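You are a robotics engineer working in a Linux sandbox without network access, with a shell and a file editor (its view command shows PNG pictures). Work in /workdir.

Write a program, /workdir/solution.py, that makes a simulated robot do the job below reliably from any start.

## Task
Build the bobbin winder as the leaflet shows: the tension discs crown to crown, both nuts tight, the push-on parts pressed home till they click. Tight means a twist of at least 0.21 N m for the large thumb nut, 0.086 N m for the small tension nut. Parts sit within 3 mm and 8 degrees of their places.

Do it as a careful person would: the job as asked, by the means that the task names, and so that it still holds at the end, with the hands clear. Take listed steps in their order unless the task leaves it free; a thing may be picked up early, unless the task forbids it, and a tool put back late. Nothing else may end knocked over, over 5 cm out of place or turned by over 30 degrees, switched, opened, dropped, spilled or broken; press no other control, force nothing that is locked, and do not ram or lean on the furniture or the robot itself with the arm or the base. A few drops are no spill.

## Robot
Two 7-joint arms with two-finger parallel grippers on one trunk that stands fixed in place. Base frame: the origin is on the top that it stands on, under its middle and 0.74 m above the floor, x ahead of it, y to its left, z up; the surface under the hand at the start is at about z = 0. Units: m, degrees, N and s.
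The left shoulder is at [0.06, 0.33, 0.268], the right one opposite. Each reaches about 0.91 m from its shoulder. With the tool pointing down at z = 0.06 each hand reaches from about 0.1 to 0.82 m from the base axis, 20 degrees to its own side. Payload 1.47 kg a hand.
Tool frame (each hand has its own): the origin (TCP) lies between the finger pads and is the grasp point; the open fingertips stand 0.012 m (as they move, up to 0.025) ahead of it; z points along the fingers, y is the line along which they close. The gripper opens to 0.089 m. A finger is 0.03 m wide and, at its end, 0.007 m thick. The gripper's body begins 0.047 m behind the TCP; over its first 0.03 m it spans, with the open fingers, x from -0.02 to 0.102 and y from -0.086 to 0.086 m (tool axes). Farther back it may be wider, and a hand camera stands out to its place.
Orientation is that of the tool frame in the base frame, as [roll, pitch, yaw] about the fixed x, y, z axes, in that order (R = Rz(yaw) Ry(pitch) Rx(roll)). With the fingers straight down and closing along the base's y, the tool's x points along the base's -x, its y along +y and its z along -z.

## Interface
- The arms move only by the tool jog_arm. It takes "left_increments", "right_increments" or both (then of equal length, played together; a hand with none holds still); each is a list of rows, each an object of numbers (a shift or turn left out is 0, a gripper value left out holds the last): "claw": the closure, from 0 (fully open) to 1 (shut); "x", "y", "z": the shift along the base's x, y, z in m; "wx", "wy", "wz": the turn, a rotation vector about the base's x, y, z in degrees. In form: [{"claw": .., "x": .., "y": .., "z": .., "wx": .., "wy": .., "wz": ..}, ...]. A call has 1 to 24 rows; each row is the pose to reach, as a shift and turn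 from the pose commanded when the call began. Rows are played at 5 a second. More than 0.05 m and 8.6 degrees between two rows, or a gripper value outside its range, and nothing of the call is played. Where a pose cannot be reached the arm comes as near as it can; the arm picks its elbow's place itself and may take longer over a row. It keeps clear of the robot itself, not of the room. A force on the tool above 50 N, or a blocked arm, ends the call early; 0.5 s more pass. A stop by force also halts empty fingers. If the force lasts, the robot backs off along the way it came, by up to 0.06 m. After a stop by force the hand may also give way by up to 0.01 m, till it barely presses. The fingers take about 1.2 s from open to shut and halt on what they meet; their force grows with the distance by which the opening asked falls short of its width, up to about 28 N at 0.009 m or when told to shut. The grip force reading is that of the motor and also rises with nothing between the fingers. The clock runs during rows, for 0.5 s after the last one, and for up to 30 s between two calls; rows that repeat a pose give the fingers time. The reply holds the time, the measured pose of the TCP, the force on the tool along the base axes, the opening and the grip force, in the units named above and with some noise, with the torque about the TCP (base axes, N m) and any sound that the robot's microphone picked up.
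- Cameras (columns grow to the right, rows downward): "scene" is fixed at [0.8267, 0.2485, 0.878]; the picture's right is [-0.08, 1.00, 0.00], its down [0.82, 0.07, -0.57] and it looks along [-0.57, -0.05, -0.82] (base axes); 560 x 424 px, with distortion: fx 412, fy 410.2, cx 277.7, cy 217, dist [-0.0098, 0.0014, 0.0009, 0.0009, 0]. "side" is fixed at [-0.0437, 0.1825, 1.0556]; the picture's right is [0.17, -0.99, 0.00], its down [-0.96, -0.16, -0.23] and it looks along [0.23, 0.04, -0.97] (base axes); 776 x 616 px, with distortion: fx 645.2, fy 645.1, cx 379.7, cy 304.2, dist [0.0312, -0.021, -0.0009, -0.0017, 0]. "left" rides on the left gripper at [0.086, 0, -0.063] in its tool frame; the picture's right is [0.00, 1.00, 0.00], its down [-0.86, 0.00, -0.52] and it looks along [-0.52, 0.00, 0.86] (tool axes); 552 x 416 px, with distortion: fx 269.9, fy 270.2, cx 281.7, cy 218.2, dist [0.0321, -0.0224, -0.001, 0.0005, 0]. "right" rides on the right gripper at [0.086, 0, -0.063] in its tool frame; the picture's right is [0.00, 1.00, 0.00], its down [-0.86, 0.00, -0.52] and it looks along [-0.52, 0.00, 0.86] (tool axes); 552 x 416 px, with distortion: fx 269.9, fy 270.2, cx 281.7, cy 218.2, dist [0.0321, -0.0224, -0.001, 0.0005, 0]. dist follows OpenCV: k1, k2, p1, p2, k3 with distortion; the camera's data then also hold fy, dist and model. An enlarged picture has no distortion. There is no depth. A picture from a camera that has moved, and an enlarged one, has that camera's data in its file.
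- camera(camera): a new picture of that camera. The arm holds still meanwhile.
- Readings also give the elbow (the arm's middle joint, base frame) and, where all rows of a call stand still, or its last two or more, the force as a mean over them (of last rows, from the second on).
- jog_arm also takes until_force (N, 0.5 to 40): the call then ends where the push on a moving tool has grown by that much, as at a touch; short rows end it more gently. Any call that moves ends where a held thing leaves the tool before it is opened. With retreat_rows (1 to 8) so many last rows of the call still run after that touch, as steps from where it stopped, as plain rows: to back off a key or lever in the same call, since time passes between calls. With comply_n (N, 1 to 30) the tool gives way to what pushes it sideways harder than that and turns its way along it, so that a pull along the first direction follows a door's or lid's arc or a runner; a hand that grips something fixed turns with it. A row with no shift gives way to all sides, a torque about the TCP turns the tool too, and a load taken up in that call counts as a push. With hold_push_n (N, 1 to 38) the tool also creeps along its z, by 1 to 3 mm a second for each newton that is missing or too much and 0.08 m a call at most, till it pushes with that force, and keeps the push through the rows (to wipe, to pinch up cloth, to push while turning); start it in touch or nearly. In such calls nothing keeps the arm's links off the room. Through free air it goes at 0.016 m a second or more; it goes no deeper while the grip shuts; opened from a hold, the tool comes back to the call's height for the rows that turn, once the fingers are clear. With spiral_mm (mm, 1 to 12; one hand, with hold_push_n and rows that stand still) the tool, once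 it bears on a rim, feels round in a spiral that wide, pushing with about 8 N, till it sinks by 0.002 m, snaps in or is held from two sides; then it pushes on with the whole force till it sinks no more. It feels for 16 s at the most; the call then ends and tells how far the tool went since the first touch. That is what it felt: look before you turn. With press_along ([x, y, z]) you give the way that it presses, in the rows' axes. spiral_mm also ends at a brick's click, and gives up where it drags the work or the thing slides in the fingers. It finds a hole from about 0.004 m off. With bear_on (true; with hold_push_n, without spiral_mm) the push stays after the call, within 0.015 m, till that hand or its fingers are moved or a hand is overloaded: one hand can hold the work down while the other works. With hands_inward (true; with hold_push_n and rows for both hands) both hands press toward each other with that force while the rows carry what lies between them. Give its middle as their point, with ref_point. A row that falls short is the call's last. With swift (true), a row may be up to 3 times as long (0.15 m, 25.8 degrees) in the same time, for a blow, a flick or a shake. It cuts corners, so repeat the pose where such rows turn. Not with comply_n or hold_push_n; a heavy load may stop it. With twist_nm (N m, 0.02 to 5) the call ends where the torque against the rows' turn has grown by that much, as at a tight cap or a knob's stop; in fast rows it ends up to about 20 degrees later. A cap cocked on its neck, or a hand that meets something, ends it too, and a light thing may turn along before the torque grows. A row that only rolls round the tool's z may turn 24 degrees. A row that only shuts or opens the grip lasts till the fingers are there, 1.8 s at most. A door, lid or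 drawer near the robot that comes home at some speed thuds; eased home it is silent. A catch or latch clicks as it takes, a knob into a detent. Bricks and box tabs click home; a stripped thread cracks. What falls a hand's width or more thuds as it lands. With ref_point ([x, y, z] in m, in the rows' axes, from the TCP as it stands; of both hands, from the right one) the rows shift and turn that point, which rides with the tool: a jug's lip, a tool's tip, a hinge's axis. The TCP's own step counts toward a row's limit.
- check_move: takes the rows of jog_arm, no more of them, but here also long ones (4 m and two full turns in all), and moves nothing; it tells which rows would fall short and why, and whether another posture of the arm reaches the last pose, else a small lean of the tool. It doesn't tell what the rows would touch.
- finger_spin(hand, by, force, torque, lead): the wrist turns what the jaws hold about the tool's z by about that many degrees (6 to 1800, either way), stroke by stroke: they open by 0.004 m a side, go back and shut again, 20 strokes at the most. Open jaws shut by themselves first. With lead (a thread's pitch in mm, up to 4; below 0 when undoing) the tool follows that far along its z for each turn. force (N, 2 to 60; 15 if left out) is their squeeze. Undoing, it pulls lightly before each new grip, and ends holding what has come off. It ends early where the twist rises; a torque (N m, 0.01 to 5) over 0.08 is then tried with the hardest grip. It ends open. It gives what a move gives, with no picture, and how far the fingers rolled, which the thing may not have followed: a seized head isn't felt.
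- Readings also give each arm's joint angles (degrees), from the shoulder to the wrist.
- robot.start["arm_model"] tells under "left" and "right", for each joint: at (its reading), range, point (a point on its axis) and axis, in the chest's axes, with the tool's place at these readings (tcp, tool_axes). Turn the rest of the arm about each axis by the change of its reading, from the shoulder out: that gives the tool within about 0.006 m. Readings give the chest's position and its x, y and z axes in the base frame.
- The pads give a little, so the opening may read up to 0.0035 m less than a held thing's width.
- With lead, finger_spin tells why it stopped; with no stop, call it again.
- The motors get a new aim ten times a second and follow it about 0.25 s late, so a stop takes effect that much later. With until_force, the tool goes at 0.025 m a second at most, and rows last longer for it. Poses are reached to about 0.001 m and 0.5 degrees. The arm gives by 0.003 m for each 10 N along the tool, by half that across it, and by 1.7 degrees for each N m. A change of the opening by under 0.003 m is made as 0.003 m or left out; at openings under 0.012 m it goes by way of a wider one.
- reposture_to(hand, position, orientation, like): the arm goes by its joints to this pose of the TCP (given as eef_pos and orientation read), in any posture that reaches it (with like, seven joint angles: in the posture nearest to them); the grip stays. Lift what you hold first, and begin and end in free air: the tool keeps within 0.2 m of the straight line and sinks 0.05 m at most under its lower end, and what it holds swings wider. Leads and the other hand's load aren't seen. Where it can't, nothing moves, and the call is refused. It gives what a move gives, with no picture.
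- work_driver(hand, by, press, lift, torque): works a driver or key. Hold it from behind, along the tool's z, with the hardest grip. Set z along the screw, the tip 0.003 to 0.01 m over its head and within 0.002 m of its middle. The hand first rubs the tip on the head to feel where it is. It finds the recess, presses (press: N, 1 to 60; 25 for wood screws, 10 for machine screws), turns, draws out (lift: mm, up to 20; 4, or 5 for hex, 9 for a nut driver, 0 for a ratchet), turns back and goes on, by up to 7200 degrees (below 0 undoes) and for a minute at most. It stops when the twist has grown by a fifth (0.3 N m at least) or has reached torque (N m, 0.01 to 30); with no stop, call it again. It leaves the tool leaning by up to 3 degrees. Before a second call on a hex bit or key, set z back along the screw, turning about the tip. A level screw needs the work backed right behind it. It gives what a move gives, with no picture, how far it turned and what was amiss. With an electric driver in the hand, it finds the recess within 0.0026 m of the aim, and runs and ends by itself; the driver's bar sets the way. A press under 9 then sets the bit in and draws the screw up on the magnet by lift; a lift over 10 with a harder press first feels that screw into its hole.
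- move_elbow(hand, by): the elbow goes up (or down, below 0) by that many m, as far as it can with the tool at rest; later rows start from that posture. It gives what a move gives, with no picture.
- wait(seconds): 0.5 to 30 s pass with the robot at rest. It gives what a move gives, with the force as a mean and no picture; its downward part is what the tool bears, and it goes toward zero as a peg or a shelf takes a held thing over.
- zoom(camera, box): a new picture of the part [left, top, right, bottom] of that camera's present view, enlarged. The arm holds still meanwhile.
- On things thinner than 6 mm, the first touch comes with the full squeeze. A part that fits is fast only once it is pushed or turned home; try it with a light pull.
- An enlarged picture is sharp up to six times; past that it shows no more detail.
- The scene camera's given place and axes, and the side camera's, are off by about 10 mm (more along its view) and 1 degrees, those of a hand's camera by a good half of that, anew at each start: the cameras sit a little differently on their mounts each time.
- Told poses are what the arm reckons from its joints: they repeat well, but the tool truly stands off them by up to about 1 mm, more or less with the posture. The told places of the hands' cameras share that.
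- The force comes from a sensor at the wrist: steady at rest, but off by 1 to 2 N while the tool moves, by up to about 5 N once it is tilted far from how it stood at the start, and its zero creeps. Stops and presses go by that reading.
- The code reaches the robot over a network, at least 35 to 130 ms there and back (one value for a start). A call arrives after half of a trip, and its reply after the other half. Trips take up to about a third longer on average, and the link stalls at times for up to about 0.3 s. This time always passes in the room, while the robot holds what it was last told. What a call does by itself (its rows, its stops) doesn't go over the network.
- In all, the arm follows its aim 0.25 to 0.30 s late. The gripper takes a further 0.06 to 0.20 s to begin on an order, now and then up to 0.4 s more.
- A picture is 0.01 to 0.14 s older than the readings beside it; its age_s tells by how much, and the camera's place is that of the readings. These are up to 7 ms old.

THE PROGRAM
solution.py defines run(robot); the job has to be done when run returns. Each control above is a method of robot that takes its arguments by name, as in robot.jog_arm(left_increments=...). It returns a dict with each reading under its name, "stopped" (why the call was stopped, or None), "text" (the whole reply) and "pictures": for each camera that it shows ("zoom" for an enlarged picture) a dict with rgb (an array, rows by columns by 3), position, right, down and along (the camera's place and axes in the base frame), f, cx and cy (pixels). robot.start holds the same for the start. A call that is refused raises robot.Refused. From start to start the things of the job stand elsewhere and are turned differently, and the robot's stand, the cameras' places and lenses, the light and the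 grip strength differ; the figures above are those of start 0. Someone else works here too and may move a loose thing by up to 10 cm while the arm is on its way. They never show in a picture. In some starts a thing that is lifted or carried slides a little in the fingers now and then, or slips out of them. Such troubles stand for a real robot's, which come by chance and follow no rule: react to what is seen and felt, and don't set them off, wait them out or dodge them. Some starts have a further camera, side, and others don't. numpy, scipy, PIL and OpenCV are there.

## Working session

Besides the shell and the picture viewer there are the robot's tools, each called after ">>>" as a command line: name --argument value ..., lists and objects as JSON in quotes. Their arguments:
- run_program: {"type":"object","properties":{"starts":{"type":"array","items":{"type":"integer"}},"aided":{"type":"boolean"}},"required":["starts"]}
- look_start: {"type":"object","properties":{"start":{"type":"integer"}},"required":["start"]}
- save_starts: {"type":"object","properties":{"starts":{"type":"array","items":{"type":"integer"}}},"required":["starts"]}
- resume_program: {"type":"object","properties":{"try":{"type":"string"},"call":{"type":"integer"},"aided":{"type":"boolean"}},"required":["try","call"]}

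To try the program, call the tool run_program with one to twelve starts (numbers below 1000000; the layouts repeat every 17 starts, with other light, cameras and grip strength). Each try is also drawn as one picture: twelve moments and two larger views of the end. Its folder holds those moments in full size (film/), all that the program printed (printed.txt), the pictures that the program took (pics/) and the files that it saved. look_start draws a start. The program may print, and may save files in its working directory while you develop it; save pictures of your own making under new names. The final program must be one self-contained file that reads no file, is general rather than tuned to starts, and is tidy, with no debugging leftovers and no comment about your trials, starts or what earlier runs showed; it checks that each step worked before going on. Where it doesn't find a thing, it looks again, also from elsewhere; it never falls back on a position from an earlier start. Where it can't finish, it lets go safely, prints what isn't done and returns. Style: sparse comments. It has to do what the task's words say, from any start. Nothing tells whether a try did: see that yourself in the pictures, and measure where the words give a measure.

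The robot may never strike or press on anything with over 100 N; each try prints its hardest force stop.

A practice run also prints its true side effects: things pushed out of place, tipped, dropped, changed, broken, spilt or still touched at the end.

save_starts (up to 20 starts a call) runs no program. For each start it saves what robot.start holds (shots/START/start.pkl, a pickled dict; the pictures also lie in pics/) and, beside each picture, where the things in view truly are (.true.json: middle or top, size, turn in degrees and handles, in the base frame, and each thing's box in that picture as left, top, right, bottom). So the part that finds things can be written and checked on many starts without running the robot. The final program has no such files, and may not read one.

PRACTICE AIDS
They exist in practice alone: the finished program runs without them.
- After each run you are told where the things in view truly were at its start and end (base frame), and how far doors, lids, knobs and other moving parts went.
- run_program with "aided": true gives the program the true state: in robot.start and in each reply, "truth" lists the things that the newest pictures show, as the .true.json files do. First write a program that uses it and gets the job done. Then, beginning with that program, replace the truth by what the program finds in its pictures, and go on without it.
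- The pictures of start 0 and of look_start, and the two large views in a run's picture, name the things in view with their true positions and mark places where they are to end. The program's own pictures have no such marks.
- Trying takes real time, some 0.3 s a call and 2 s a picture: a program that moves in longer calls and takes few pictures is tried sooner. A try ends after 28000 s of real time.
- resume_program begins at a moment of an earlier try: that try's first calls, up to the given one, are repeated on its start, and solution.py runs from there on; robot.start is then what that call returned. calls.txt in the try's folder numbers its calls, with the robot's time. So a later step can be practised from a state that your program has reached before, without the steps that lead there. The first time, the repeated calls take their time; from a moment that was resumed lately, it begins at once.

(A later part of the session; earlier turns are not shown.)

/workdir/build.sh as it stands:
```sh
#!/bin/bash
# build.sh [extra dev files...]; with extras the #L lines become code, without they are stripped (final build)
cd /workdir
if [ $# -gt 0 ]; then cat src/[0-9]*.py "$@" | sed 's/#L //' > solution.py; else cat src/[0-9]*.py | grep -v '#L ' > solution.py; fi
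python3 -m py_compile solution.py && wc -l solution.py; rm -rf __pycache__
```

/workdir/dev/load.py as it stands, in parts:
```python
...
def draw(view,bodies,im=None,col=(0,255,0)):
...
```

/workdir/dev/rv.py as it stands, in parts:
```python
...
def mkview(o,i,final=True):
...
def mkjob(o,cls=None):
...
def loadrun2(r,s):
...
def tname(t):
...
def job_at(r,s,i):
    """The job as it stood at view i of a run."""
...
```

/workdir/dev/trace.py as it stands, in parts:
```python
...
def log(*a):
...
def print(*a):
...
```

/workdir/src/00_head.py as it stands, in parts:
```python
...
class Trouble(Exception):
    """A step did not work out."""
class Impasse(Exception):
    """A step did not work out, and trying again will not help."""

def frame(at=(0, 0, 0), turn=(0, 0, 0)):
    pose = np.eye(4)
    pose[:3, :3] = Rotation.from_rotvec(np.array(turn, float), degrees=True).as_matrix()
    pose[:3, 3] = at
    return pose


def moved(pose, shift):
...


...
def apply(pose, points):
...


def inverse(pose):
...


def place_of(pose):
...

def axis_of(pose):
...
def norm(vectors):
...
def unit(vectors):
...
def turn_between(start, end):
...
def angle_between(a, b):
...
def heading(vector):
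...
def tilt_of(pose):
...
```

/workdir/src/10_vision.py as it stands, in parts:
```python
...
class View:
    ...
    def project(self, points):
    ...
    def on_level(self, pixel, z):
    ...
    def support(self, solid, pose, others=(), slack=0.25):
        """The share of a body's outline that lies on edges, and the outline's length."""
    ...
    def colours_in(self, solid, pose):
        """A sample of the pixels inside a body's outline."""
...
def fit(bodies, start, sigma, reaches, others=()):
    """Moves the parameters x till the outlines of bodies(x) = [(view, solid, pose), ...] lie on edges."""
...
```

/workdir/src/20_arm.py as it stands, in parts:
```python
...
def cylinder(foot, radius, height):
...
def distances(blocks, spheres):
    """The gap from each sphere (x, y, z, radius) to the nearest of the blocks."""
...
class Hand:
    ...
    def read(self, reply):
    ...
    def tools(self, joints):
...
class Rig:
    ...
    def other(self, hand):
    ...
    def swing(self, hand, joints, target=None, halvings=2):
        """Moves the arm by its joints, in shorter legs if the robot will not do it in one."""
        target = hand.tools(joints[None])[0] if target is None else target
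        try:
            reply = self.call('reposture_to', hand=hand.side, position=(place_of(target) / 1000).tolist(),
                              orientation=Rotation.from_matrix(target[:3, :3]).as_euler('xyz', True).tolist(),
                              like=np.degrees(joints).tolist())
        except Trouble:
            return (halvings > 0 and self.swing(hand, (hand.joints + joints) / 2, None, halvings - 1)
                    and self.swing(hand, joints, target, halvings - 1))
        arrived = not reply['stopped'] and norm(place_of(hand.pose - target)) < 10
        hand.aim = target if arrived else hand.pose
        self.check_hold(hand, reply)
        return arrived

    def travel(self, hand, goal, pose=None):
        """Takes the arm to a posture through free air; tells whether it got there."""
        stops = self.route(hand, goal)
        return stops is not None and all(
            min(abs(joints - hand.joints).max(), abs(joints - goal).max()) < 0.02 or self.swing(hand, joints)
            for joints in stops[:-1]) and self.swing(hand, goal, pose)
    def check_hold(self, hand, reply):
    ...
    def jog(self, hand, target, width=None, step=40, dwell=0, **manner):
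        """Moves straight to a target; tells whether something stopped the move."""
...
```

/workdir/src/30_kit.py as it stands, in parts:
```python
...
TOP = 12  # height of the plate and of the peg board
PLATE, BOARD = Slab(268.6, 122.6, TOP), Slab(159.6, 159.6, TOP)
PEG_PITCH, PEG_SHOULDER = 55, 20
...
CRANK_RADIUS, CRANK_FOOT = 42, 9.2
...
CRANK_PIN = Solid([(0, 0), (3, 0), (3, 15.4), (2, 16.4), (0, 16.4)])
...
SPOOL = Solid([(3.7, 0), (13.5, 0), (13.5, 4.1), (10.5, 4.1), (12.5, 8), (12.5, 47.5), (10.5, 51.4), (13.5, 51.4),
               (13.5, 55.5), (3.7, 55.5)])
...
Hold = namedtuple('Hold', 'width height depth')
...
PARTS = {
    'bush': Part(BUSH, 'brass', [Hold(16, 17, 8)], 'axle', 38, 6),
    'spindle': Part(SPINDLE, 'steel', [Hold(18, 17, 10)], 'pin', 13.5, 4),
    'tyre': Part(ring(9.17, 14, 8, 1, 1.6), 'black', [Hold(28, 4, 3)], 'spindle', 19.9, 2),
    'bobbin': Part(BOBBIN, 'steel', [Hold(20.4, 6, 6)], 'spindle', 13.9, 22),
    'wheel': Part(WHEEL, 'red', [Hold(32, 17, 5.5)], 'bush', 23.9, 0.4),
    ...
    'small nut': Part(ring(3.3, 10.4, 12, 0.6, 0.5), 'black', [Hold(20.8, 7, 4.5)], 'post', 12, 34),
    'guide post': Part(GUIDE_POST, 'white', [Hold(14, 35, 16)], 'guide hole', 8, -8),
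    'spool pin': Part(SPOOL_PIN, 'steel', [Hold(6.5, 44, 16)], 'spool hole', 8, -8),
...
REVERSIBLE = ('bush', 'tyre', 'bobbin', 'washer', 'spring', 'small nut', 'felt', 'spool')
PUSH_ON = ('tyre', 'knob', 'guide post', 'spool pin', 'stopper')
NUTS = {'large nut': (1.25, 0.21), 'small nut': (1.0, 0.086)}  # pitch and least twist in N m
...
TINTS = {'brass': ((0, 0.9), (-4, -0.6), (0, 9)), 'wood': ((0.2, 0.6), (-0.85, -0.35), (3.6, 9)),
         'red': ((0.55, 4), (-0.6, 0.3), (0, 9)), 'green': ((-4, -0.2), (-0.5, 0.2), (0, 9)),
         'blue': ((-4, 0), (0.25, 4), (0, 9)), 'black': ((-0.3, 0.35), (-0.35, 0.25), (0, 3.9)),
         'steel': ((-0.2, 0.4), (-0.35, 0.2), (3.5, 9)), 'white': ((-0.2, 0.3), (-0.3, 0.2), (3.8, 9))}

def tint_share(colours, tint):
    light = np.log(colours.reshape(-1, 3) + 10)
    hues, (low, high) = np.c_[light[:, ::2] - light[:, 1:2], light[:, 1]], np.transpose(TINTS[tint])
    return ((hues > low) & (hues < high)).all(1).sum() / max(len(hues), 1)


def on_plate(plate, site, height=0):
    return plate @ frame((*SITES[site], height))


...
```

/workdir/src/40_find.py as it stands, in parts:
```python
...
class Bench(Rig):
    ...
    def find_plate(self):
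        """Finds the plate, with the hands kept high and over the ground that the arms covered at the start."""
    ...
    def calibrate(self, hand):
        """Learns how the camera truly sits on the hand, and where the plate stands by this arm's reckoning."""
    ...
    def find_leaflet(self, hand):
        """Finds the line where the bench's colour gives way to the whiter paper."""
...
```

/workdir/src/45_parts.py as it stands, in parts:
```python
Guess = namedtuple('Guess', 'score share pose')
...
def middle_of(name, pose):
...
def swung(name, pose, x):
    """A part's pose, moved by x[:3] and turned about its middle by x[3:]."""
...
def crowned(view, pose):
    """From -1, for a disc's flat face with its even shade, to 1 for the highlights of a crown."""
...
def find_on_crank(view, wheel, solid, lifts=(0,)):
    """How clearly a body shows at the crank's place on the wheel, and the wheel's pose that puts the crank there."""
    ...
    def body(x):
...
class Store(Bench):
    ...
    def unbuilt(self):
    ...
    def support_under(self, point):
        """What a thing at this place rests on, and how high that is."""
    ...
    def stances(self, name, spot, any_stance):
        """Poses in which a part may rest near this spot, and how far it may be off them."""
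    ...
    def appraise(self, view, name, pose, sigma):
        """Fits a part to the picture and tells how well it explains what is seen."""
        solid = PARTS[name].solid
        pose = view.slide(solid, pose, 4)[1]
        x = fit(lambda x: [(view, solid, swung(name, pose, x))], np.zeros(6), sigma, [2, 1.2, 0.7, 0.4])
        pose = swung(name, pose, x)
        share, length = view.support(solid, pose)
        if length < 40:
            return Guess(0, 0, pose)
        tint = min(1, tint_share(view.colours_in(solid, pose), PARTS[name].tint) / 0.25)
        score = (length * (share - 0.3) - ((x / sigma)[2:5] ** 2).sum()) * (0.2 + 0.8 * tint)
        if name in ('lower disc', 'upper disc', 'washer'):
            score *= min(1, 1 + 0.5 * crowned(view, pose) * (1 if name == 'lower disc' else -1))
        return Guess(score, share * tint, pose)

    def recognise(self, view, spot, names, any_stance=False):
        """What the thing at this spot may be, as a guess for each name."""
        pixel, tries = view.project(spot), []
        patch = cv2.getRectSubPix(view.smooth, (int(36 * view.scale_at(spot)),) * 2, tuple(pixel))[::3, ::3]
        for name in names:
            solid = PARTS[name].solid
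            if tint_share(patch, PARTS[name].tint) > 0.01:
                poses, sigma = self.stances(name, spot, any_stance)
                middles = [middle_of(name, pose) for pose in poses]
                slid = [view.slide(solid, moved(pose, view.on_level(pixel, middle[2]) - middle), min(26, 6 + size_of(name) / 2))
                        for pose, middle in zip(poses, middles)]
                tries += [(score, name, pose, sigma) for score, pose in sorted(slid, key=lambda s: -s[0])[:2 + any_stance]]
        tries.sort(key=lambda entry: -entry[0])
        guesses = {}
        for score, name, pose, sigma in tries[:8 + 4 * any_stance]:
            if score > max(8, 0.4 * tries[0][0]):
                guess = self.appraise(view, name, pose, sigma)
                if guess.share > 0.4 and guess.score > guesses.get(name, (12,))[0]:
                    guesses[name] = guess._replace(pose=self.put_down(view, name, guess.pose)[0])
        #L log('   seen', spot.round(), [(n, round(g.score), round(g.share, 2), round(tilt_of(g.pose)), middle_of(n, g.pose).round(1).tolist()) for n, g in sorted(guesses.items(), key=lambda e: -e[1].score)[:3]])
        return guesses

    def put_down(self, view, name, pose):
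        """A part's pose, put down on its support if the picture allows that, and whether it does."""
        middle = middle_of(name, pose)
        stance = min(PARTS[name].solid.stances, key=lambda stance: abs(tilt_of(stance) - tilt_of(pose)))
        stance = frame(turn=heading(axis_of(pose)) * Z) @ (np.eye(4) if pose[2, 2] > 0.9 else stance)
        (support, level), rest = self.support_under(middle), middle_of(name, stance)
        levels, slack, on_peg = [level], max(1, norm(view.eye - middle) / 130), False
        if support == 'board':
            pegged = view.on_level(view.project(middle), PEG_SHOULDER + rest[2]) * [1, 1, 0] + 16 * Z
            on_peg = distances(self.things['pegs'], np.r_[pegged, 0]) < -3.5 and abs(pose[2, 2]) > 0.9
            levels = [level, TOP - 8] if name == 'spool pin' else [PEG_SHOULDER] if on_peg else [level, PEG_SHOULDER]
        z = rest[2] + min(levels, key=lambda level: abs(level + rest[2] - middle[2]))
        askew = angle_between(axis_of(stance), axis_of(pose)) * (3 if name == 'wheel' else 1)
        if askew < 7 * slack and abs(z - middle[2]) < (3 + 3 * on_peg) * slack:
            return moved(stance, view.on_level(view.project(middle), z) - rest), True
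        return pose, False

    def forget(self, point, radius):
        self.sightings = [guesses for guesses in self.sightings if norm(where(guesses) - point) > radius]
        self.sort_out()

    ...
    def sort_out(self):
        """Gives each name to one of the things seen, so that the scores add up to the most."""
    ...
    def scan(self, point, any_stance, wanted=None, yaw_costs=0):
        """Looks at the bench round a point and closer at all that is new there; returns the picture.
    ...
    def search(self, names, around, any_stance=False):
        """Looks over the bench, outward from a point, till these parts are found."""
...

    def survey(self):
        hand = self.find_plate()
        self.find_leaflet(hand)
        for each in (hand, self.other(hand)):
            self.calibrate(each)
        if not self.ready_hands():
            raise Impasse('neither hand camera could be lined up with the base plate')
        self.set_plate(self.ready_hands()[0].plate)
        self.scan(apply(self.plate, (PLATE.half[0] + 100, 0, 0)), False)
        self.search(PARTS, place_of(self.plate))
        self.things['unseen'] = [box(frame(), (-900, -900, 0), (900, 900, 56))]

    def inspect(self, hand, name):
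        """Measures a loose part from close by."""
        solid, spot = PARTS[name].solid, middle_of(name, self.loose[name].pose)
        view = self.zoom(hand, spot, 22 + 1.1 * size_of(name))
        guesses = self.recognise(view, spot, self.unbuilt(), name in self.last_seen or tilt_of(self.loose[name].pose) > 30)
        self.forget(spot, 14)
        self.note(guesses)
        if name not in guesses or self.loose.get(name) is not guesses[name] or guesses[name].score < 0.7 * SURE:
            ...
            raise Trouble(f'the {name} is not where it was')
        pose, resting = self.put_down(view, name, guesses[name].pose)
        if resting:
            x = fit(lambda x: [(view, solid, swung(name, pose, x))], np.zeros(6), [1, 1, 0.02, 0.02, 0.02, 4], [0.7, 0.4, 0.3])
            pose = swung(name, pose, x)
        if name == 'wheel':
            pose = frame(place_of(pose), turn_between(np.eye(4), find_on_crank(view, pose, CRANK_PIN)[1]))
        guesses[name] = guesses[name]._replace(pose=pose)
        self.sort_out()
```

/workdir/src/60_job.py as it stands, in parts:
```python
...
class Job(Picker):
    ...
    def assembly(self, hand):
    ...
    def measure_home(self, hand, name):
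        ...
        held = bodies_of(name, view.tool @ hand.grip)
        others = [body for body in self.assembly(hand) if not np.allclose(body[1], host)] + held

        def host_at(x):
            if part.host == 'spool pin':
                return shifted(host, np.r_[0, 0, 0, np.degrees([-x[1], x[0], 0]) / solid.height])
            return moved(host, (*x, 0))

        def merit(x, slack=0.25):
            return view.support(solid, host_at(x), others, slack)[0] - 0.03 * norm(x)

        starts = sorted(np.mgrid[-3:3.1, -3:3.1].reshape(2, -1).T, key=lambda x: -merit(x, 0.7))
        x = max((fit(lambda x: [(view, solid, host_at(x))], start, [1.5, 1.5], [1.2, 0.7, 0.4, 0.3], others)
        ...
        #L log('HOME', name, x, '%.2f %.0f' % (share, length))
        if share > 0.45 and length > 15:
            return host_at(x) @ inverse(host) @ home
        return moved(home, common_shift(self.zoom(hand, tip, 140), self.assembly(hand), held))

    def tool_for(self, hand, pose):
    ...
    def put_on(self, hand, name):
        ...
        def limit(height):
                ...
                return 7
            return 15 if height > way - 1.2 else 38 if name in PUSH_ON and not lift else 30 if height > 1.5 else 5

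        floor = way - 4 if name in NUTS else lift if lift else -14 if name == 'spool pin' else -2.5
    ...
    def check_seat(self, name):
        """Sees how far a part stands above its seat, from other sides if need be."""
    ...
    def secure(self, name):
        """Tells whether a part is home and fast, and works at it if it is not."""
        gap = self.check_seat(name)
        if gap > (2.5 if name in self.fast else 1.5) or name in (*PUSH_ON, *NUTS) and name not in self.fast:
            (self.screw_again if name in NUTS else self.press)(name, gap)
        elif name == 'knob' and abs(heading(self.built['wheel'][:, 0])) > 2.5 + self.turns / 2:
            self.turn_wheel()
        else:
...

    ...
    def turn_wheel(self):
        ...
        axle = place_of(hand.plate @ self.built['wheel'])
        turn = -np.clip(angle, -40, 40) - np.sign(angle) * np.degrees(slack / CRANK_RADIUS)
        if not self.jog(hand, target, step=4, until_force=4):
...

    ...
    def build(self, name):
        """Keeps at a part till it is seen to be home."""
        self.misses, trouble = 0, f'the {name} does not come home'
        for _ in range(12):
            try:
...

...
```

```bash
cd /workdir; python3 - <<'EOF'
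import re
def sub(path, old, new):
    s=open(path).read()
    assert s.count(old)==1, (path, s.count(old), old[:60])
    open(path,'w').write(s.replace(old,new))

# 1 put_down
s=open('src/45_parts.py').read()
a=s.index("    def put_down(self"); b=s.index("    def forget(self")
s=s[:a]+'''    def put_down(self, view, name, pose):
        """A part's pose, put down on its support if the picture allows that."""
        solid, middle = PARTS[name].solid, middle_of(name, pose)
        stance = min(solid.stances, key=lambda stance: abs(tilt_of(stance) - tilt_of(pose)))
        stance = frame(turn=heading(axis_of(pose)) * Z) @ (np.eye(4) if pose[2, 2] > 0.9 else stance)
        (support, level), rest = self.support_under(middle), middle_of(name, stance)
        levels = [level] + [TOP - 8 if name == 'spool pin' else PEG_SHOULDER] * int(support == 'board' and abs(pose[2, 2]) > 0.9)

        def fitted(level):
            start = moved(stance, view.on_level(view.project(middle), level + rest[2]) - rest)
            return swung(name, start, fit(lambda x: [(view, solid, swung(name, start, x))], np.zeros(6),
                                          [1, 1, 0.02, 0.02, 0.02, 4], [1.2, 0.7, 0.4, 0.3]))

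        resting = max(map(fitted, levels), key=lambda pose: view.support(solid, pose)[0])
        askew = angle_between(axis_of(stance), axis_of(pose)) * (3 if name == 'wheel' else 1)
        off = max(askew / 7, abs(middle_of(name, resting) - middle)[2] / (3.5 * len(levels)))
        return resting if off < max(1, norm(view.eye - middle) / 130) else pose

'''+s[b:]
open('src/45_parts.py','w').write(s)
sub('src/45_parts.py',"pose=self.put_down(view, name, guess.pose)[0])","pose=self.put_down(view, name, guess.pose))")
sub('src/45_parts.py','''        pose, resting = self.put_down(view, name, guesses[name].pose)
        if resting:
            x = fit(lambda x: [(view, solid, swung(name, pose, x))], np.zeros(6), [1, 1, 0.02, 0.02, 0.02, 4], [0.7, 0.4, 0.3])
            pose = swung(name, pose, x)
        if name == 'wheel':
            pose = frame(place_of(pose), turn_between(np.eye(4), find_on_crank(view, pose, CRANK_PIN)[1]))
        guesses[name] = guesses[name]._replace(pose=pose)
        self.sort_out()
''','''        if name == 'wheel':
            pose = guesses[name].pose
            pose = frame(place_of(pose), turn_between(np.eye(4), find_on_crank(view, pose, CRANK_PIN)[1]))
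            guesses[name] = guesses[name]._replace(pose=pose)
            self.sort_out()
''')
sub('src/45_parts.py',"        solid, spot = PARTS[name].solid, middle_of(name, self.loose[name].pose)\n","        spot = middle_of(name, self.loose[name].pose)\n")

# 2 measure_home
sub('src/60_job.py','''        others = [body for body in self.assembly(hand) if not np.allclose(body[1], host)] + held

        def host_at(x):
            if part.host == 'spool pin':
''','''        others = [body for body in self.assembly(hand) if not np.allclose(body[1], host)] + held
        may_lean = part.host == 'spool pin'
        reach = 6 if may_lean else 3
        if may_lean:  # go by the tip alone
            others.append((SPOOL, host @ frame(PARTS['spool'].seat * Z)))

        def host_at(x):
            if may_lean:
''')
sub('src/60_job.py',"[0] - 0.03 * norm(x)\n\n        starts = sorted(np.mgrid[-3:3.1, -3:3.1]","[0] - 0.09 * norm(x) / reach\n\n        starts = sorted(np.mgrid[-reach:reach + 1.0, -reach:reach + 1.0]")
sub('src/60_job.py','''        if share > 0.45 and length > 15:
            return''','''        if share > 0.45 and length > 15:
            if may_lean:
                self.built[part.host] = inverse(hand.plate) @ host_at(x)
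            return''')
# 3 limit
sub('src/60_job.py','''            return 15 if height > way - 1.2 else 38 if name in PUSH_ON and not lift else 30 if height > 1.5 else 5
''','''            if height > way - 1.2:
                return 15
            return 38 if name in PUSH_ON else 5 if height < 1.5 else 30 if name in SNUG else 15
''')
sub('src/30_kit.py',"PUSH_ON = (","SNUG = ('bush', 'spindle', 'bobbin', 'wheel')\nPUSH_ON = (")
# 4 secure
sub('src/60_job.py','''        gap = self.check_seat(name)
        if gap > (2.5 if name in self.fast else 1.5) or name in (*PUSH_ON, *NUTS) and name not in self.fast:
''','''        gap = self.check_seat(name)
        proud = gap > 2.4 and name != 'felt'  # the spool takes the felt down with it
        if proud or name in (*PUSH_ON, *NUTS) and name not in self.fast:
''')
# 5 turn_wheel
sub('src/60_job.py',"np.degrees(slack / CRANK_RADIUS)","np.degrees((slack + 2.3) / CRANK_RADIUS)")
# 6 swing
sub('src/20_arm.py','''        target = hand.tools(joints[None])[0] if target is None else target
''','''        start, target = hand.pose, hand.tools(joints[None])[0] if target is None else target
''')
sub('src/20_arm.py','''        self.check_hold(hand, reply)
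        return arrived
''','''        self.check_hold(hand, reply)
        if reply['stopped']:
            way = unit(place_of(target - start))
            self.things['met'] = [cylinder(frame(place_of(hand.pose) + 60 * way - 40 * Z), 40, 80)]
            self.jog(hand, moved(hand.aim, -min(40, norm(place_of(hand.pose - start))) * way))
            raise Trouble('the arm met something')
        return arrived
''')
sub('src/60_job.py','''        self.misses, trouble = 0, f'the {name} does not come home'
''','''        self.misses, self.things['met'], trouble = 0, [], f'the {name} does not come home'
''')
sub('src/45_parts.py','''    def survey(self):
        hand = self.find_plate()
        self.find_leaflet(hand)
        for each in (hand, self.other(hand)):
            self.calibrate(each)
''','''    def survey(self):
        hand = retried(self.find_plate)
        retried(self.find_leaflet, hand)
        for each in (hand, self.other(hand)):
            retried(self.calibrate, each)
''')
sub('src/45_parts.py','''        self.scan(apply(self.plate, (PLATE.half[0] + 100, 0, 0)), False)
        self.search(PARTS, place_of(self.plate))
''','''        retried(self.scan, apply(self.plate, (PLATE.half[0] + 100, 0, 0)), False)
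        retried(self.search, PARTS, place_of(self.plate))
''')
sub('src/00_head.py','''def frame(at=''','''def retried(step, *arguments):
    for _ in range(3):
        try:
            return step(*arguments)
        except Trouble as mishap:
            trouble = str(mishap)
    raise Impasse(trouble)


def frame(at=''')
# 7
sub('src/30_kit.py',"[Hold(14, 35, 16)]","[Hold(14, 35, 16), Hold(14, 18, 16)]")
EOF
./build.sh dev/trace.py; cat dev/t_plan.py; cd dev; timeout 300 python3 t_plan2.py 9 "guide post" | cut -c1-200 | tail -50
```

```text
2130 solution.py
from rv import *
import sys
def truejob(s):
    o=pickle.load(open(f'/workdir/dev/data/{s}.pkl','rb')); o['start']=shot(s); o['state'].pop('loose',0); j=mkjob(o,Job)
    for h in j.hands:
        if h.plate is None: h.plate=j.plate
    for s2,i,rec in REC:
        if s2==s and rec: j.note({r[0]:Guess(r[1],r[2],r[5]) for r in rec})
    for n,t in truths(o).items():
        if n not in j.loose and t['tilt']==0: j.note({n:Guess(50,1,frame((*(1000*np.array(t['centre'][:2])),0)))})
    for g in j.sightings:
        for n in g:
            p=g[n].pose
            if p[2,2]>0.97:
                lv=min((0,4,12,20),key=lambda z:abs(z-p[2,3])); g[n]=g[n]._replace(pose=frame((*p[:2,3],lv)))
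    j.sort_out()
    j.things['unseen'] = [box(frame(), (-900, -900, 0), (900, 900, 56))]
    return j
def describe(j,n,pl,goal):
    if not pl: return f'{n[:7]}:NONE'
    p=pl[0]; pose,hold=p.tag; grip=inverse(p.pose)@pose; q=j.place_options(p.hand,n,grip,hold.width,goal)[0]; j.busy=p.hand
    lift=q.tag[1]; a,b=np.degrees(np.arcsin(-p.pose[2,0])),np.degrees(np.arcsin(-q.pose[2,0]))
    return f'{n[:7]}:{p.hand.side[0]}{p.cost:.0f}'+(f'/t{a:.0f},{b:.0f}' if abs(a)+abs(b)>1 else '')+(f'/+{lift:.0f}' if lift>.5 else '')
def put(j,n):
    if n in j.loose: j.forget(middle_of(n,j.loose[n].pose),5)
    j.built[n]=j.home(n); j.sort_out()
REC=pickle.load(open('/workdir/dev/rec0.pkl','rb'))+pickle.load(open('/workdir/dev/rec1.pkl','rb'))
if __name__=='__main__':
  for s in map(int,sys.argv[1:]):
    j=truejob(s); out=[]; t0=time.process_time()
    for n in PARTS:
        g=j.goal_of(n); out.append(describe(j,n,j.plan(n,j.loose[n].pose,g),g)); put(j,n)
    print(s,' '.join(out),round(time.process_time()-t0),flush=True)
pose [354.03  44.89   7.01] [-0.99  0.1   0.  ] in room [ 68.38 103.44   7.01] [ 0.63 -0.78  0.  ] leaflet v [-58.56 214.17   0.  ]
(-22, 0, 36, 18, 0, -9) lean 26 c5.0 plate -2.1 [[], []] place [[(np.float64(3.6), 0)], [(np.float64(4.3), 0)]]
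(-24, 0, 37, 18, 0, -9) lean 26 c5.0 plate -2.2 [[], []] place [[(np.float64(3.0), 0)], [(np.float64(3.7), 0)]]
(-11, 0, 51, 11, 0, -16) lean 55 c5.4 board -20.7 [[], []] place [[(np.float64(0.5), 0)], [(np.float64(0.8), 0)]]
(-10, 0, 50, 11, 0, -16) lean 55 c5.0 board -20.7 [[], []] place [[(np.float64(0.6), 0)], [(np.float64(1.0), 0)]]
(-24, 0, 33, 19, 0, -7) lean 20 c5.0 plate -1.7 [[], []] place [[(np.float64(7.5), 0)], [(np.float64(8.5), 0)]]
(-27, 0, 34, 19, 0, -7) lean 20 c4.9 plate -3.1 [[], []] place [[(np.float64(5.8), 0)], [(np.float64(6.4), 0)]]
(-16, 0, 47, 14, 0, -14) lean 45 c5.2 board -23.7 [[], []] place [[(np.float64(1.2), 0)], [(np.float64(1.3), 0)]]
(-15, 0, 46, 14, 0, -14) lean 45 c5.0 board -23.7 [[], []] place [[(np.float64(1.4), 0)], [(np.float64(1.6), 0)]]
(-2, 0, 53, 7, 0, -19) lean 70 c4.6 board -10.4 [[], []] place [[(np.float64(0.3), 0)], [(np.float64(0.7), 0)]]
(-19, 0, 41, 16, 0, -11) lean 35 c5.0 plate -2.7 [[], []] place [[(np.float64(2.0), 0)], [(np.float64(2.4), 0)]]
(-20, 0, 42, 16, 0, -11) lean 35 c5.1 plate -2.7 [[], []] place [[(np.float64(1.9), 0)], [(np.float64(2.3), 0)]]
(-6, 0, 52, 9, 0, -18) lean 63 c4.8 board -15.9 [[], []] place [[(np.float64(0.4), 0)], [(np.float64(0.7), 0)]]
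(24, 0, 37, -18, 0, -9) lean 26 c5.0 plate -2.2 [[], []] place [[], []]
(22, 0, 36, -18, 0, -9) lean 26 c5.0 plate -2.1 [[], []] place [[], []]
(6, 0, 52, -9, 0, -18) lean 63 c4.8 board -4.9 [[], []] place [[(np.float64(0.7), 0)], [(np.float64(0.8), 0)]]
(20, 0, 42, -16, 0, -11) lean 35 c5.1 plate -2.7 [[], []] place [[], []]
(19, 0, 41, -16, 0, -11) lean 35 c5.0 plate -2.7 [[], []] place [[], []]
(2, 0, 53, -7, 0, -19) lean 70 c4.6 board -17.1 [[], []] place [[(np.float64(0.5), 0)], [(np.float64(0.7), 0)]]
(15, 0, 46, -14, 0, -14) lean 45 c5.0 plate -3.5 [[], []] place [[(np.float64(1.7), 0)], [(np.float64(2.3), 0)]]
(16, 0, 47, -14, 0, -14) lean 45 c5.2 plate -3.5 [[], []] place [[(np.float64(1.4), 0)], [(np.float64(2.0), 0)]]
(27, 0, 34, -19, 0, -7) lean 20 c4.9 plate -3.1 [[], []] place [[], []]
(24, 0, 33, -19, 0, -7) lean 20 c5.0 plate -1.7 [[], []] place [[], []]
(10, 0, 50, -11, 0, -16) lean 55 c5.0 plate -4.5 [[], []] place [[(np.float64(1.1), 0)], [(np.float64(1.2), 0)]]
(11, 0, 51, -11, 0, -16) lean 55 c5.4 plate -4.8 [[], []] place [[(np.float64(0.9), 0)], [(np.float64(1.1), 0)]]
(-7, 0, 29, 18, 0, -9) lean 26 c5.0 plate 9.5 [[np.float64(5.8)], [np.float64(5.9)]] place [[], []]
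(-8, 0, 30, 18, 0, -9) lean 26 c5.0 plate 8.8 [[np.float64(5.9)], [np.float64(6.0)]] place [[], []]
(-1, 0, 37, 11, 0, -16) lean 55 c5.4 board -17.5 [[], []] place [[], []]
(0, 0, 36, 11, 0, -16) lean 55 c5.0 board -16.7 [[], []] place [[], []]
(-8, 0, 27, 19, 0, -7) lean 20 c5.0 plate 10.8 [[np.float64(5.7)], [np.float64(5.8)]] place [[], []]
(-11, 0, 28, 19, 0, -7) lean 20 c4.9 plate 8.1 [[np.float64(5.9)], [np.float64(5.9)]] place [[], []]
(-4, 0, 35, 14, 0, -14) lean 45 c5.2 board -19.2 [[], []] place [[], []]
(-3, 0, 34, 14, 0, -14) lean 45 c5.0 board -18.4 [[], []] place [[], []]
(4, 0, 37, 7, 0, -19) lean 70 c4.6 board -10.5 [[], []] place [[], []]
(-5, 0, 32, 16, 0, -11) lean 35 c5.1 board -0.7 [[], []] place [[], []]
(-6, 0, 32, 16, 0, -11) lean 35 c5.1 board -0.8 [[], []] place [[], []]
(2, 0, 37, 9, 0, -18) lean 63 c4.9 board -7.9 [[], []] place [[], []]
(8, 0, 30, -18, 0, -9) lean 26 c5.0 plate 8.8 [[np.float64(6.8)], [np.float64(7.0)]] place [[], []]
(7, 0, 29, -18, 0, -9) lean 26 c5.0 plate 9.5 [[np.float64(6.7)], [np.float64(6.9)]] place [[], []]
(-2, 0, 37, -9, 0, -18) lean 63 c4.9 plate -0.3 [[], []] place [[], []]
(6, 0, 32, -16, 0, -11) lean 35 c5.1 plate 7.3 [[np.float64(7.2)], [np.float64(7.3)]] place [[], []]
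(5, 0, 32, -16, 0, -11) lean 35 c5.1 plate 7.6 [[np.float64(7.1)], [np.float64(7.2)]] place [[], []]
(-4, 0, 37, -7, 0, -19) lean 70 c4.6 board -12.4 [[], []] place [[], []]
(3, 0, 34, -14, 0, -14) lean 45 c5.0 plate 5.1 [[np.float64(7.8)], [np.float64(7.8)]] place [[], []]
(4, 0, 35, -14, 0, -14) lean 45 c5.2 plate 4.5 [[np.float64(8.1)], [np.float64(8.2)]] place [[], []]
(11, 0, 28, -19, 0, -7) lean 20 c4.9 plate 8.1 [[np.float64(6.7)], [np.float64(6.9)]] place [[], []]
(8, 0, 27, -19, 0, -7) lean 20 c5.0 plate 10.8 [[np.float64(6.5)], [np.float64(6.7)]] place [[], []]
(0, 0, 36, -11, 0, -16) lean 55 c5.0 plate 2.1 [[np.float64(10.1)], [np.float64(9.4)]] place [[], []]
(1, 0, 37, -11, 0, -16) lean 55 c5.4 plate 1.4 [[np.float64(11.0)], [np.float64(10.3)]] place [[], []]
```

```bash
cd /workdir/dev; cat > t_down.py <<'EOF'
from rv import *
import sys
bad=0; n=0; errs=[]
for r,ss in ((18,range(8)),(23,range(8,17))):
  for s in ss:
    if s%2!=int(sys.argv[1]): continue
    o=loadrun2(r,s); j=mkjob(o,Job)
    for i,e in enumerate(o['views']):
        if e['fn']!='inspect': continue
        name=e['tag']; T=[t for t in e['truth'] if tname(t)==name]
        if not T or name not in e['loose']: continue
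        j.built=dict(e['built']); j.sightings=[{n:Guess(50,1,p)} for n,p in e['loose'].items()]; j.sort_out()
        v=mkview(o,i); g=j.recognise(v,e['point'],[name],tilt_of(e['loose'][name])>30)
        c=1000*np.array(T[0]['centre'])
        if name not in g: print(s,i,name,'none',c,e['point']); continue
        p=g[name].pose; m=apply(p,PARTS[name].solid.height/2*Z); d=m-c; n+=1
        if name=='wheel': continue
        errs.append(d)
        if abs(d[2])>1.3 or norm(d[:2])>3: print(s,i,name,d,T[0]['tilt'],round(tilt_of(p)),round(g[name].score))
print(n,np.std(errs,0))
EOF
(python3 t_down.py 0 > /tmp/d0.txt 2>&1 &  python3 t_down.py 1 > /tmp/d1.txt 2>&1; wait); cat /tmp/d0.txt /tmp/d1.txt
```

```text
0 66 spindle none [398. 365.  18.] [437.05 311.99  11.23]
4 153 wheel none [117. 218.  48.] [123.03 225.22  28.68]
4 171 wheel none [117. 218.  48.] [122.29 224.98  28.68]
10 144 upper disc none [ 230. -100.   22.] [ 230.19 -100.3    22.53]
138 [0.49 0.53 0.19]
3 112 upper disc none [ 280. -100.   22.] [ 280.32 -100.05   22.53]
5 90 washer [ 0.67  0.47 -7.8 ] 0 0 79
5 100 washer [ 0.68  0.48 -7.8 ] 0 0 77
9 61 bush none [584. 176.  12.] [498.77 138.24  12.15]
178 [0.39 0.44 0.89]
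```

```bash
cd /workdir/dev; cat > t_x.py <<'EOF'
from rv import *
ims=[]
for r,s,i in ((18,5,90),(18,5,100),(18,3,112),(23,10,144)):
    o,j,h=job_at(r,s,i); e=o['views'][i]; name=e['tag']; v=mkview(o,i); solid=PARTS[name].solid
    T=[t for t in e['truth'] if tname(t)==name][0]
    print(s,i,name,T['centre'],T['tilt'],e['point'])
    poses,sigma=j.stances(name,e['point'],False)
    g=j.recognise(v,e['point'],j.unbuilt(),False)
    print({k:(round(x.score),round(x.share,2),place_of(x.pose).round(1).tolist()) for k,x in g.items()})
    im=v.rgb.astype(np.uint8).copy()
    for level,col in ((12,(255,0,0)),(20,(0,255,0))):
        middle=1000*np.array(T['centre'])
        start=frame(v.on_level(v.project(middle),level+solid.middle[2])-solid.middle)
        p=swung(name,start,fit(lambda x:[(v,solid,swung(name,start,x))],np.zeros(6),[1,1,.02,.02,.02,4],[1.2,.7,.4,.3]))
        print(level,place_of(p),v.support(solid,p),v.support(solid,p,slack=0.15), crowned(v,p))
        draw(v,[(solid,p)],im,col)
    ims.append(im)
cv2.imwrite('../v/a.png',np.vstack([np.hstack(ims[:2]),np.hstack(ims[2:])])[...,::-1])
EOF
python3 t_x.py; grep -n -A3 "view 112 " ../runs/018_start3/log.txt | cut -c1-250;  grep -n -A3 "view 144 " ../runs/023_start10/log.txt | cut -c1-250
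```

```text
5 90 washer [0.099, -0.014, 0.021] 0 [ 99.68 -13.51  13.2 ]
{'washer': (79, 0.77, [99.7, -13.5, 12.0]), 'upper disc': (51, 0.77, [100.8, -13.9, 9.4]), 'lower disc': (29, 0.81, [100.2, -13.4, 12.0])}
12 [ 99.67 -13.55  12.  ] (0.7281392455991593, 168.9167707589737) (0.4413238816115887, 168.9167707589737) -1.0
20 [ 98.84 -13.82  20.  ] (0.7095951092718714, 168.9167707589737) (0.787053595682095, 168.9167707589737) -1.0
5 100 washer [0.099, -0.014, 0.021] 0 [ 99.67 -13.55  13.2 ]
{'washer': (77, 0.76, [99.7, -13.5, 12.0]), 'upper disc': (48, 0.71, [99.8, -14.5, 11.9]), 'lower disc': (28, 0.81, [100.2, -13.4, 12.0])}
12 [ 99.67 -13.52  12.  ] (0.7216875425875656, 168.9167707589737) (0.46529141956441356, 168.9167707589737) -1.0
20 [ 98.83 -13.82  20.  ] (0.7074587924749923, 168.9167707589737) (0.7790709670644137, 168.9167707589737) -1.0
3 112 upper disc [0.28, -0.1, 0.022] 180 [ 280.32 -100.05   22.53]
{}
12 [284.44 -99.16  12.  ] (0.41409138937727785, 123.76855929306774) (0.3252345435725682, 123.76855929306774) -1.0
20 [280.17 -99.48  20.  ] (0.8339318846334193, 123.76855929306774) (0.8373165948559751, 123.76855929306774) -1.0
10 144 upper disc [0.23, -0.1, 0.022] 180 [ 230.19 -100.3    22.53]
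{}
12 [234.17 -99.61  12.  ] (0.3628856041574835, 123.76855929306774) (0.23185912814322437, 123.76855929306774) -1.0
20 [ 230.34 -100.32   20.  ] (0.7381615663163101, 123.76855929306774) (0.7012778121145657, 123.76855929306774) -1.0
769:  view 112 left at [ 280. -100.   23.] 50.6
770-   seen [ 280. -100.   23.] []
771-PRINT MISHAP 678.9 the upper disc is not where it was
772-  [680.4] jog_arm left_increments:2r:claw=0.50 -> [ 280.1 -100.   112. ] w44.8 F [-0.7 -0.1  0.5]   | 
880:  view 144 left at [ 230. -100.   23.] 50.6
881-   seen [ 230. -100.   23.] []
882-PRINT MISHAP 863.3 the upper disc is not where it was
883-  [864.7] jog_arm left_increments:2r:claw=0.50 -> [ 229.9 -100.8  112. ] w44.8 F [-0.1 -0.2 -0.2]   | stops so far: 6, the hardest at 92 N
```

View /workdir/v/a.png

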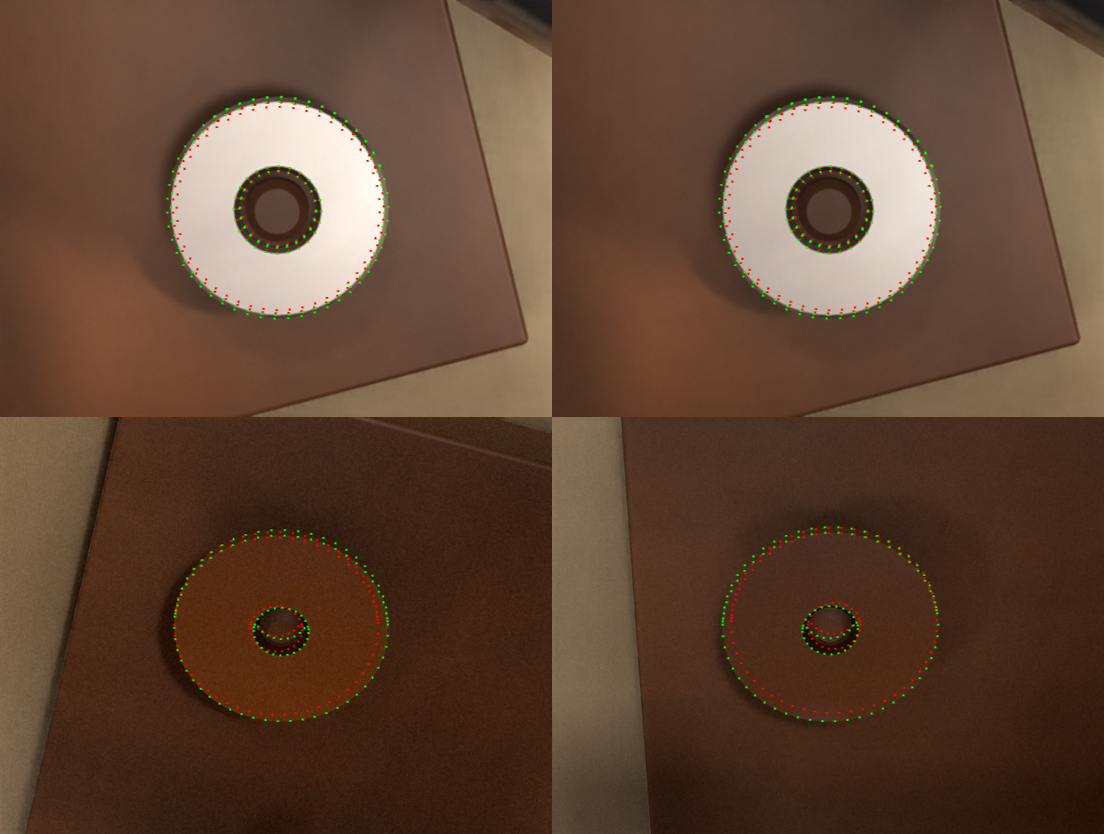

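```bash
cd /workdir; cat > dev/ed.py <<'EOF'
def sub(path, old, new):
    path='/workdir/src/'+path
    s=open(path).read()
    assert s.count(old)==1, (path, s.count(old), old[:70])
    open(path,'w').write(s.replace(old,new))
def between(path, a, b, new):
    path='/workdir/src/'+path
    s=open(path).read()
    assert s.count(a)==1, (path, s.count(a), a)
    i=s.index(a); k=s.index(b,i+1) if b else len(s)
    open(path,'w').write(s[:i]+new+s[k:])
EOF
cd dev; python3 - <<'EOF'
from ed import *
sub('45_parts.py',"key=lambda pose: view.support(solid, pose)[0])","key=lambda pose: view.support(solid, pose, slack=0.15)[0])")
sub('45_parts.py',"tint = min(1, tint_share(view.colours_in(solid, pose), PARTS[name].tint) / 0.25)","tint = tint_match(name, view.colours_in(solid, pose), norm(view.eye - place_of(pose)))")
sub('45_parts.py',"if tint_share(patch, PARTS[name].tint) > 0.01:","if tint_match(name, patch, norm(view.eye - spot)) > 0.04:")
between('30_kit.py',"def tint_share(","def on_plate(",'''def tint_match(name, colours, distance):
    """From 0 to 1, how well colours suit a part; steel mirrors any colour, so from close by its outline has to do."""
    tint, light = PARTS[name].tint, np.log(colours.reshape(-1, 3) + 10)
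    hues, (low, high) = np.c_[light[:, ::2] - light[:, 1:2], light[:, 1]], np.transpose(TINTS[tint])
    share = ((hues > low) & (hues < high)).all(1).sum() / max(len(hues), 1)
    return np.clip(4 * share, 0.8 * (tint == 'steel' and distance < 230), 1)


''')
EOF
sed -i 's/g=j.recognise(v,e\[.point.\],\[name\]/g=j.recognise(v,e["point"],j.unbuilt()/' t_down.py
sed -i 's/^        if name==.wheel.: continue/        if max(g,key=lambda n:g[n].score)!=name: print(s,i,name,{k:round(x.score) for k,x in g.items()})\n&/' t_down.py
(python3 t_down.py 0 > /tmp/d0.txt 2>&1 &  python3 t_down.py 1 > /tmp/d1.txt 2>&1; wait); cat /tmp/d0.txt /tmp/d1.txt
```

```text
0 66 spindle none [398. 365.  18.] [437.05 311.99  11.23]
4 153 wheel none [117. 218.  48.] [123.03 225.22  28.68]
4 171 wheel none [117. 218.  48.] [122.29 224.98  28.68]
139 [0.48 0.53 0.19]
7 108 washer {'washer': 64, 'lower disc': 68, 'upper disc': 56}
7 114 washer {'washer': 69, 'lower disc': 70, 'upper disc': 46}
7 119 washer {'washer': 41, 'lower disc': 52, 'upper disc': 25}
7 123 washer {'washer': 66, 'lower disc': 68, 'upper disc': 52}
7 125 washer {'washer': 38, 'lower disc': 52, 'upper disc': 25}
7 126 washer {'washer': 62, 'lower disc': 66, 'upper disc': 45}
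7 129 washer {'washer': 64, 'lower disc': 67, 'upper disc': 42}
7 132 washer {'washer': 61, 'lower disc': 67, 'upper disc': 51}
9 61 bush none [584. 176.  12.] [498.77 138.24  12.15]
9 129 spring [ 0.81 -2.69  8.1 ] 0 0 65
179 [0.42 0.5  0.66]
```

```bash
cd /workdir/dev; sed -i 's/for r,s,i in (.*/for r,s,i in ((18,7,108),(18,7,119),(23,9,129),(18,7,125)):/' t_x.py; python3 t_x.py; grep -E "MISHAP|PRINT" ../runs/018_start7/log.txt | head -20
```

```text
7 108 washer [0.099, -0.014, 0.021] 0 [ 98.63 -14.96  21.2 ]
{'washer': (64, np.float64(0.71), [99.1, -14.4, 20.0]), 'lower disc': (68, np.float64(0.86), [91.7, -12.8, 12.0]), 'upper disc': (56, np.float64(0.79), [93.4, -13.2, 12.0])}
12 [ 92.37 -12.71  12.  ] (0.4466892372320234, 169.27090031862073) (0.313762852100244, 169.27090031862073) -0.20173822
20 [ 99.1  -14.36  20.  ] (0.8521138245005204, 169.27090031862073) (0.8503880993628262, 169.27090031862073) -0.4106597
7 119 washer [0.099, -0.014, 0.021] 0 [ 91.62 -12.32  13.2 ]
{'washer': (41, np.float64(0.78), [98.9, -14.5, 20.0]), 'lower disc': (52, np.float64(0.73), [94.5, -13.9, 12.0]), 'upper disc': (25, np.float64(0.73), [95.7, -14.3, 12.0])}
12 [ 94.59 -13.47  12.  ] (0.6311166802111953, 173.94331900471738) (0.49531715213006056, 173.94331900471738) 1.0
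20 [ 98.93 -14.46  20.  ] (0.8018946198882041, 173.94331900471738) (0.733684464866315, 173.94331900471738) 1.0
9 129 spring [0.175, -0.032, 0.019] 0 [174.36 -30.98  19.1 ]
{'spring': (65, np.float64(0.8), [175.8, -34.7, 20.0])}
12 [174.68 -31.85  12.  ] (0.7333223576532532, 132.9355192263561) (0.6061329065997395, 132.9355192263561) 1.0
20 [176.67 -34.9   20.  ] (0.5140088050083707, 132.9355192263561) (0.46600863362656114, 132.9355192263561) 1.0
7 125 washer [0.099, -0.014, 0.021] 0 [ 91.45 -12.02  13.2 ]
{'washer': (38, np.float64(0.73), [98.7, -14.8, 20.0]), 'lower disc': (52, np.float64(0.73), [94.3, -14.3, 12.0]), 'upper disc': (25, np.float64(0.73), [95.5, -14.7, 12.0])}
12 [ 95.04 -13.84  12.  ] (0.44631342152177467, 173.94331900471738) (0.349355965323523, 173.94331900471738) 1.0
20 [ 98.7  -14.81  20.  ] (0.8108653950745309, 173.94331900471738) (0.7767068938120077, 173.94331900471738) 0.98721886
PRINT MISHAP 317.4 the washer is out of reach
PRINT MISHAP 340.8 the washer is out of reach
PRINT MISHAP 369.9 the washer is out of reach
PRINT MISHAP 398.1 the washer is out of reach
PRINT MISHAP 426.1 the washer is out of reach
PRINT MISHAP 454.1 the washer is out of reach
PRINT MISHAP 482.4 the washer is out of reach
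PRINT MISHAP 507.9 the washer is out of reach
PRINT MISHAP 536.9 the washer is out of reach
PRINT MISHAP 566.5 the washer is out of reach
PRINT MISHAP 595.8 the washer is out of reach
PRINT MISHAP 624.9 the washer is out of reach
PRINT Stopped: the washer is out of reach. Not done: washer, large nut, knob, lower disc, upper disc, spring, small nut, guide post, spool pin, felt, spool, stopper
PRINT t 645.8 cpu 253
```

View /workdir/v/a.png

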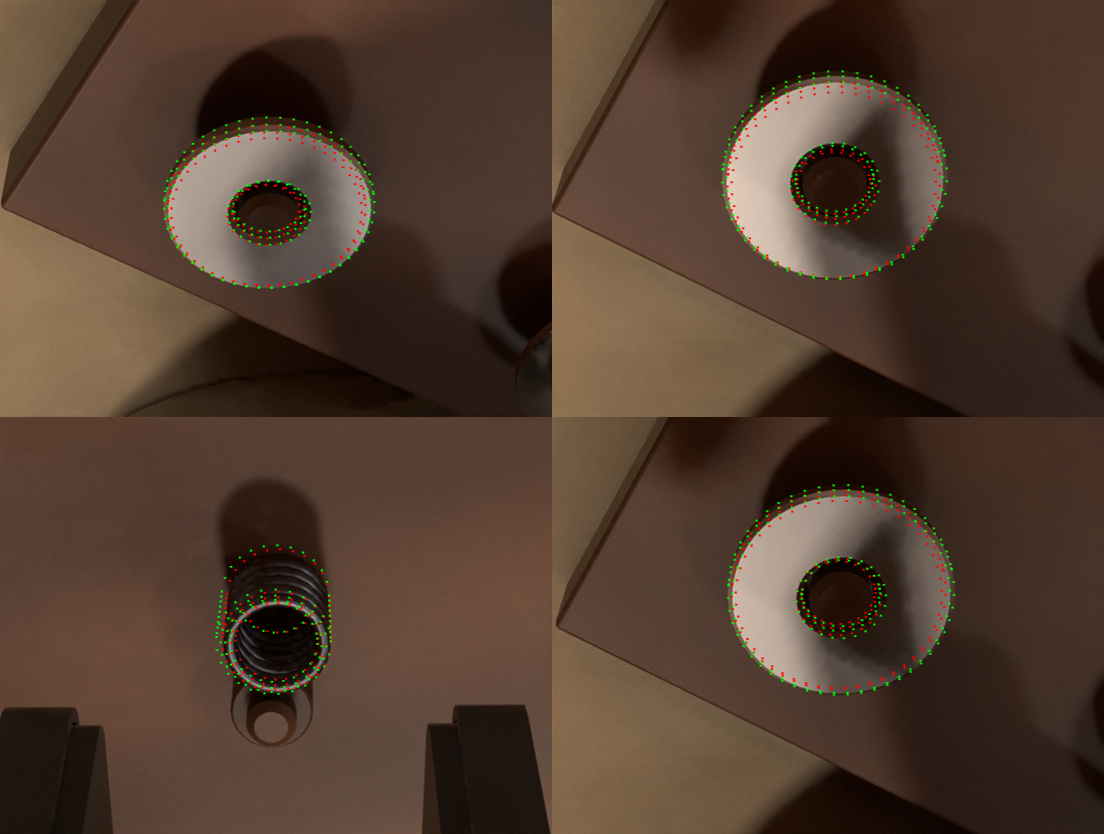

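```bash
cd /workdir/dev; python3 - <<'EOF'
from ed import *
sub('45_parts.py',"""        levels = [level] + [TOP - 8 if name == 'spool pin' else PEG_SHOULDER] * int(support == 'board' and abs(pose[2, 2]) > 0.9)
""","""        levels, pegged = [level], TOP - 8 if name == 'spool pin' else PEG_SHOULDER
        if support == 'board' and abs(pose[2, 2]) > 0.9:
            x, y, _ = view.on_level(view.project(middle), pegged + rest[2])
            levels += [pegged] * int(distances(self.things['pegs'], np.array([x, y, TOP + 5, 0])) < -1.5)
""")
EOF
(python3 t_down.py 0 > /tmp/d0.txt 2>&1 &  python3 t_down.py 1 > /tmp/d1.txt 2>&1; wait); cat /tmp/d0.txt /tmp/d1.txt | grep -v "^7"; cd ..; ./build.sh dev/trace.py
```

```text
0 66 spindle none [398. 365.  18.] [437.05 311.99  11.23]
4 153 wheel none [117. 218.  48.] [123.03 225.22  28.68]
4 171 wheel none [117. 218.  48.] [122.29 224.98  28.68]
6 133 upper disc [ 1.   -1.79 -1.7 ] 180 2 39
139 [0.49 0.55 0.26]
5 86 washer [ 0.89  0.52 -7.8 ] 0 0 70
5 88 washer [ 0.66  0.47 -7.8 ] 0 0 73
5 90 washer [ 0.67  0.47 -7.8 ] 0 0 79
5 92 washer [ 0.68  0.47 -7.8 ] 0 0 79
5 94 washer [ 0.67  0.47 -7.8 ] 0 0 77
5 96 washer [ 0.67  0.47 -7.8 ] 0 0 76
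5 98 washer [ 0.67  0.45 -7.8 ] 0 0 78
5 100 washer [ 0.68  0.48 -7.8 ] 0 0 77
5 102 washer [ 0.68  0.47 -7.8 ] 0 0 78
5 104 washer [ 0.68  0.45 -7.8 ] 0 0 78
5 106 washer [ 0.68  0.47 -7.8 ] 0 0 78
5 108 washer [ 0.68  0.47 -7.8 ] 0 0 75
9 61 bush none [584. 176.  12.] [498.77 138.24  12.15]
179 [2.07 0.53 2.92]
2135 solution.py
```

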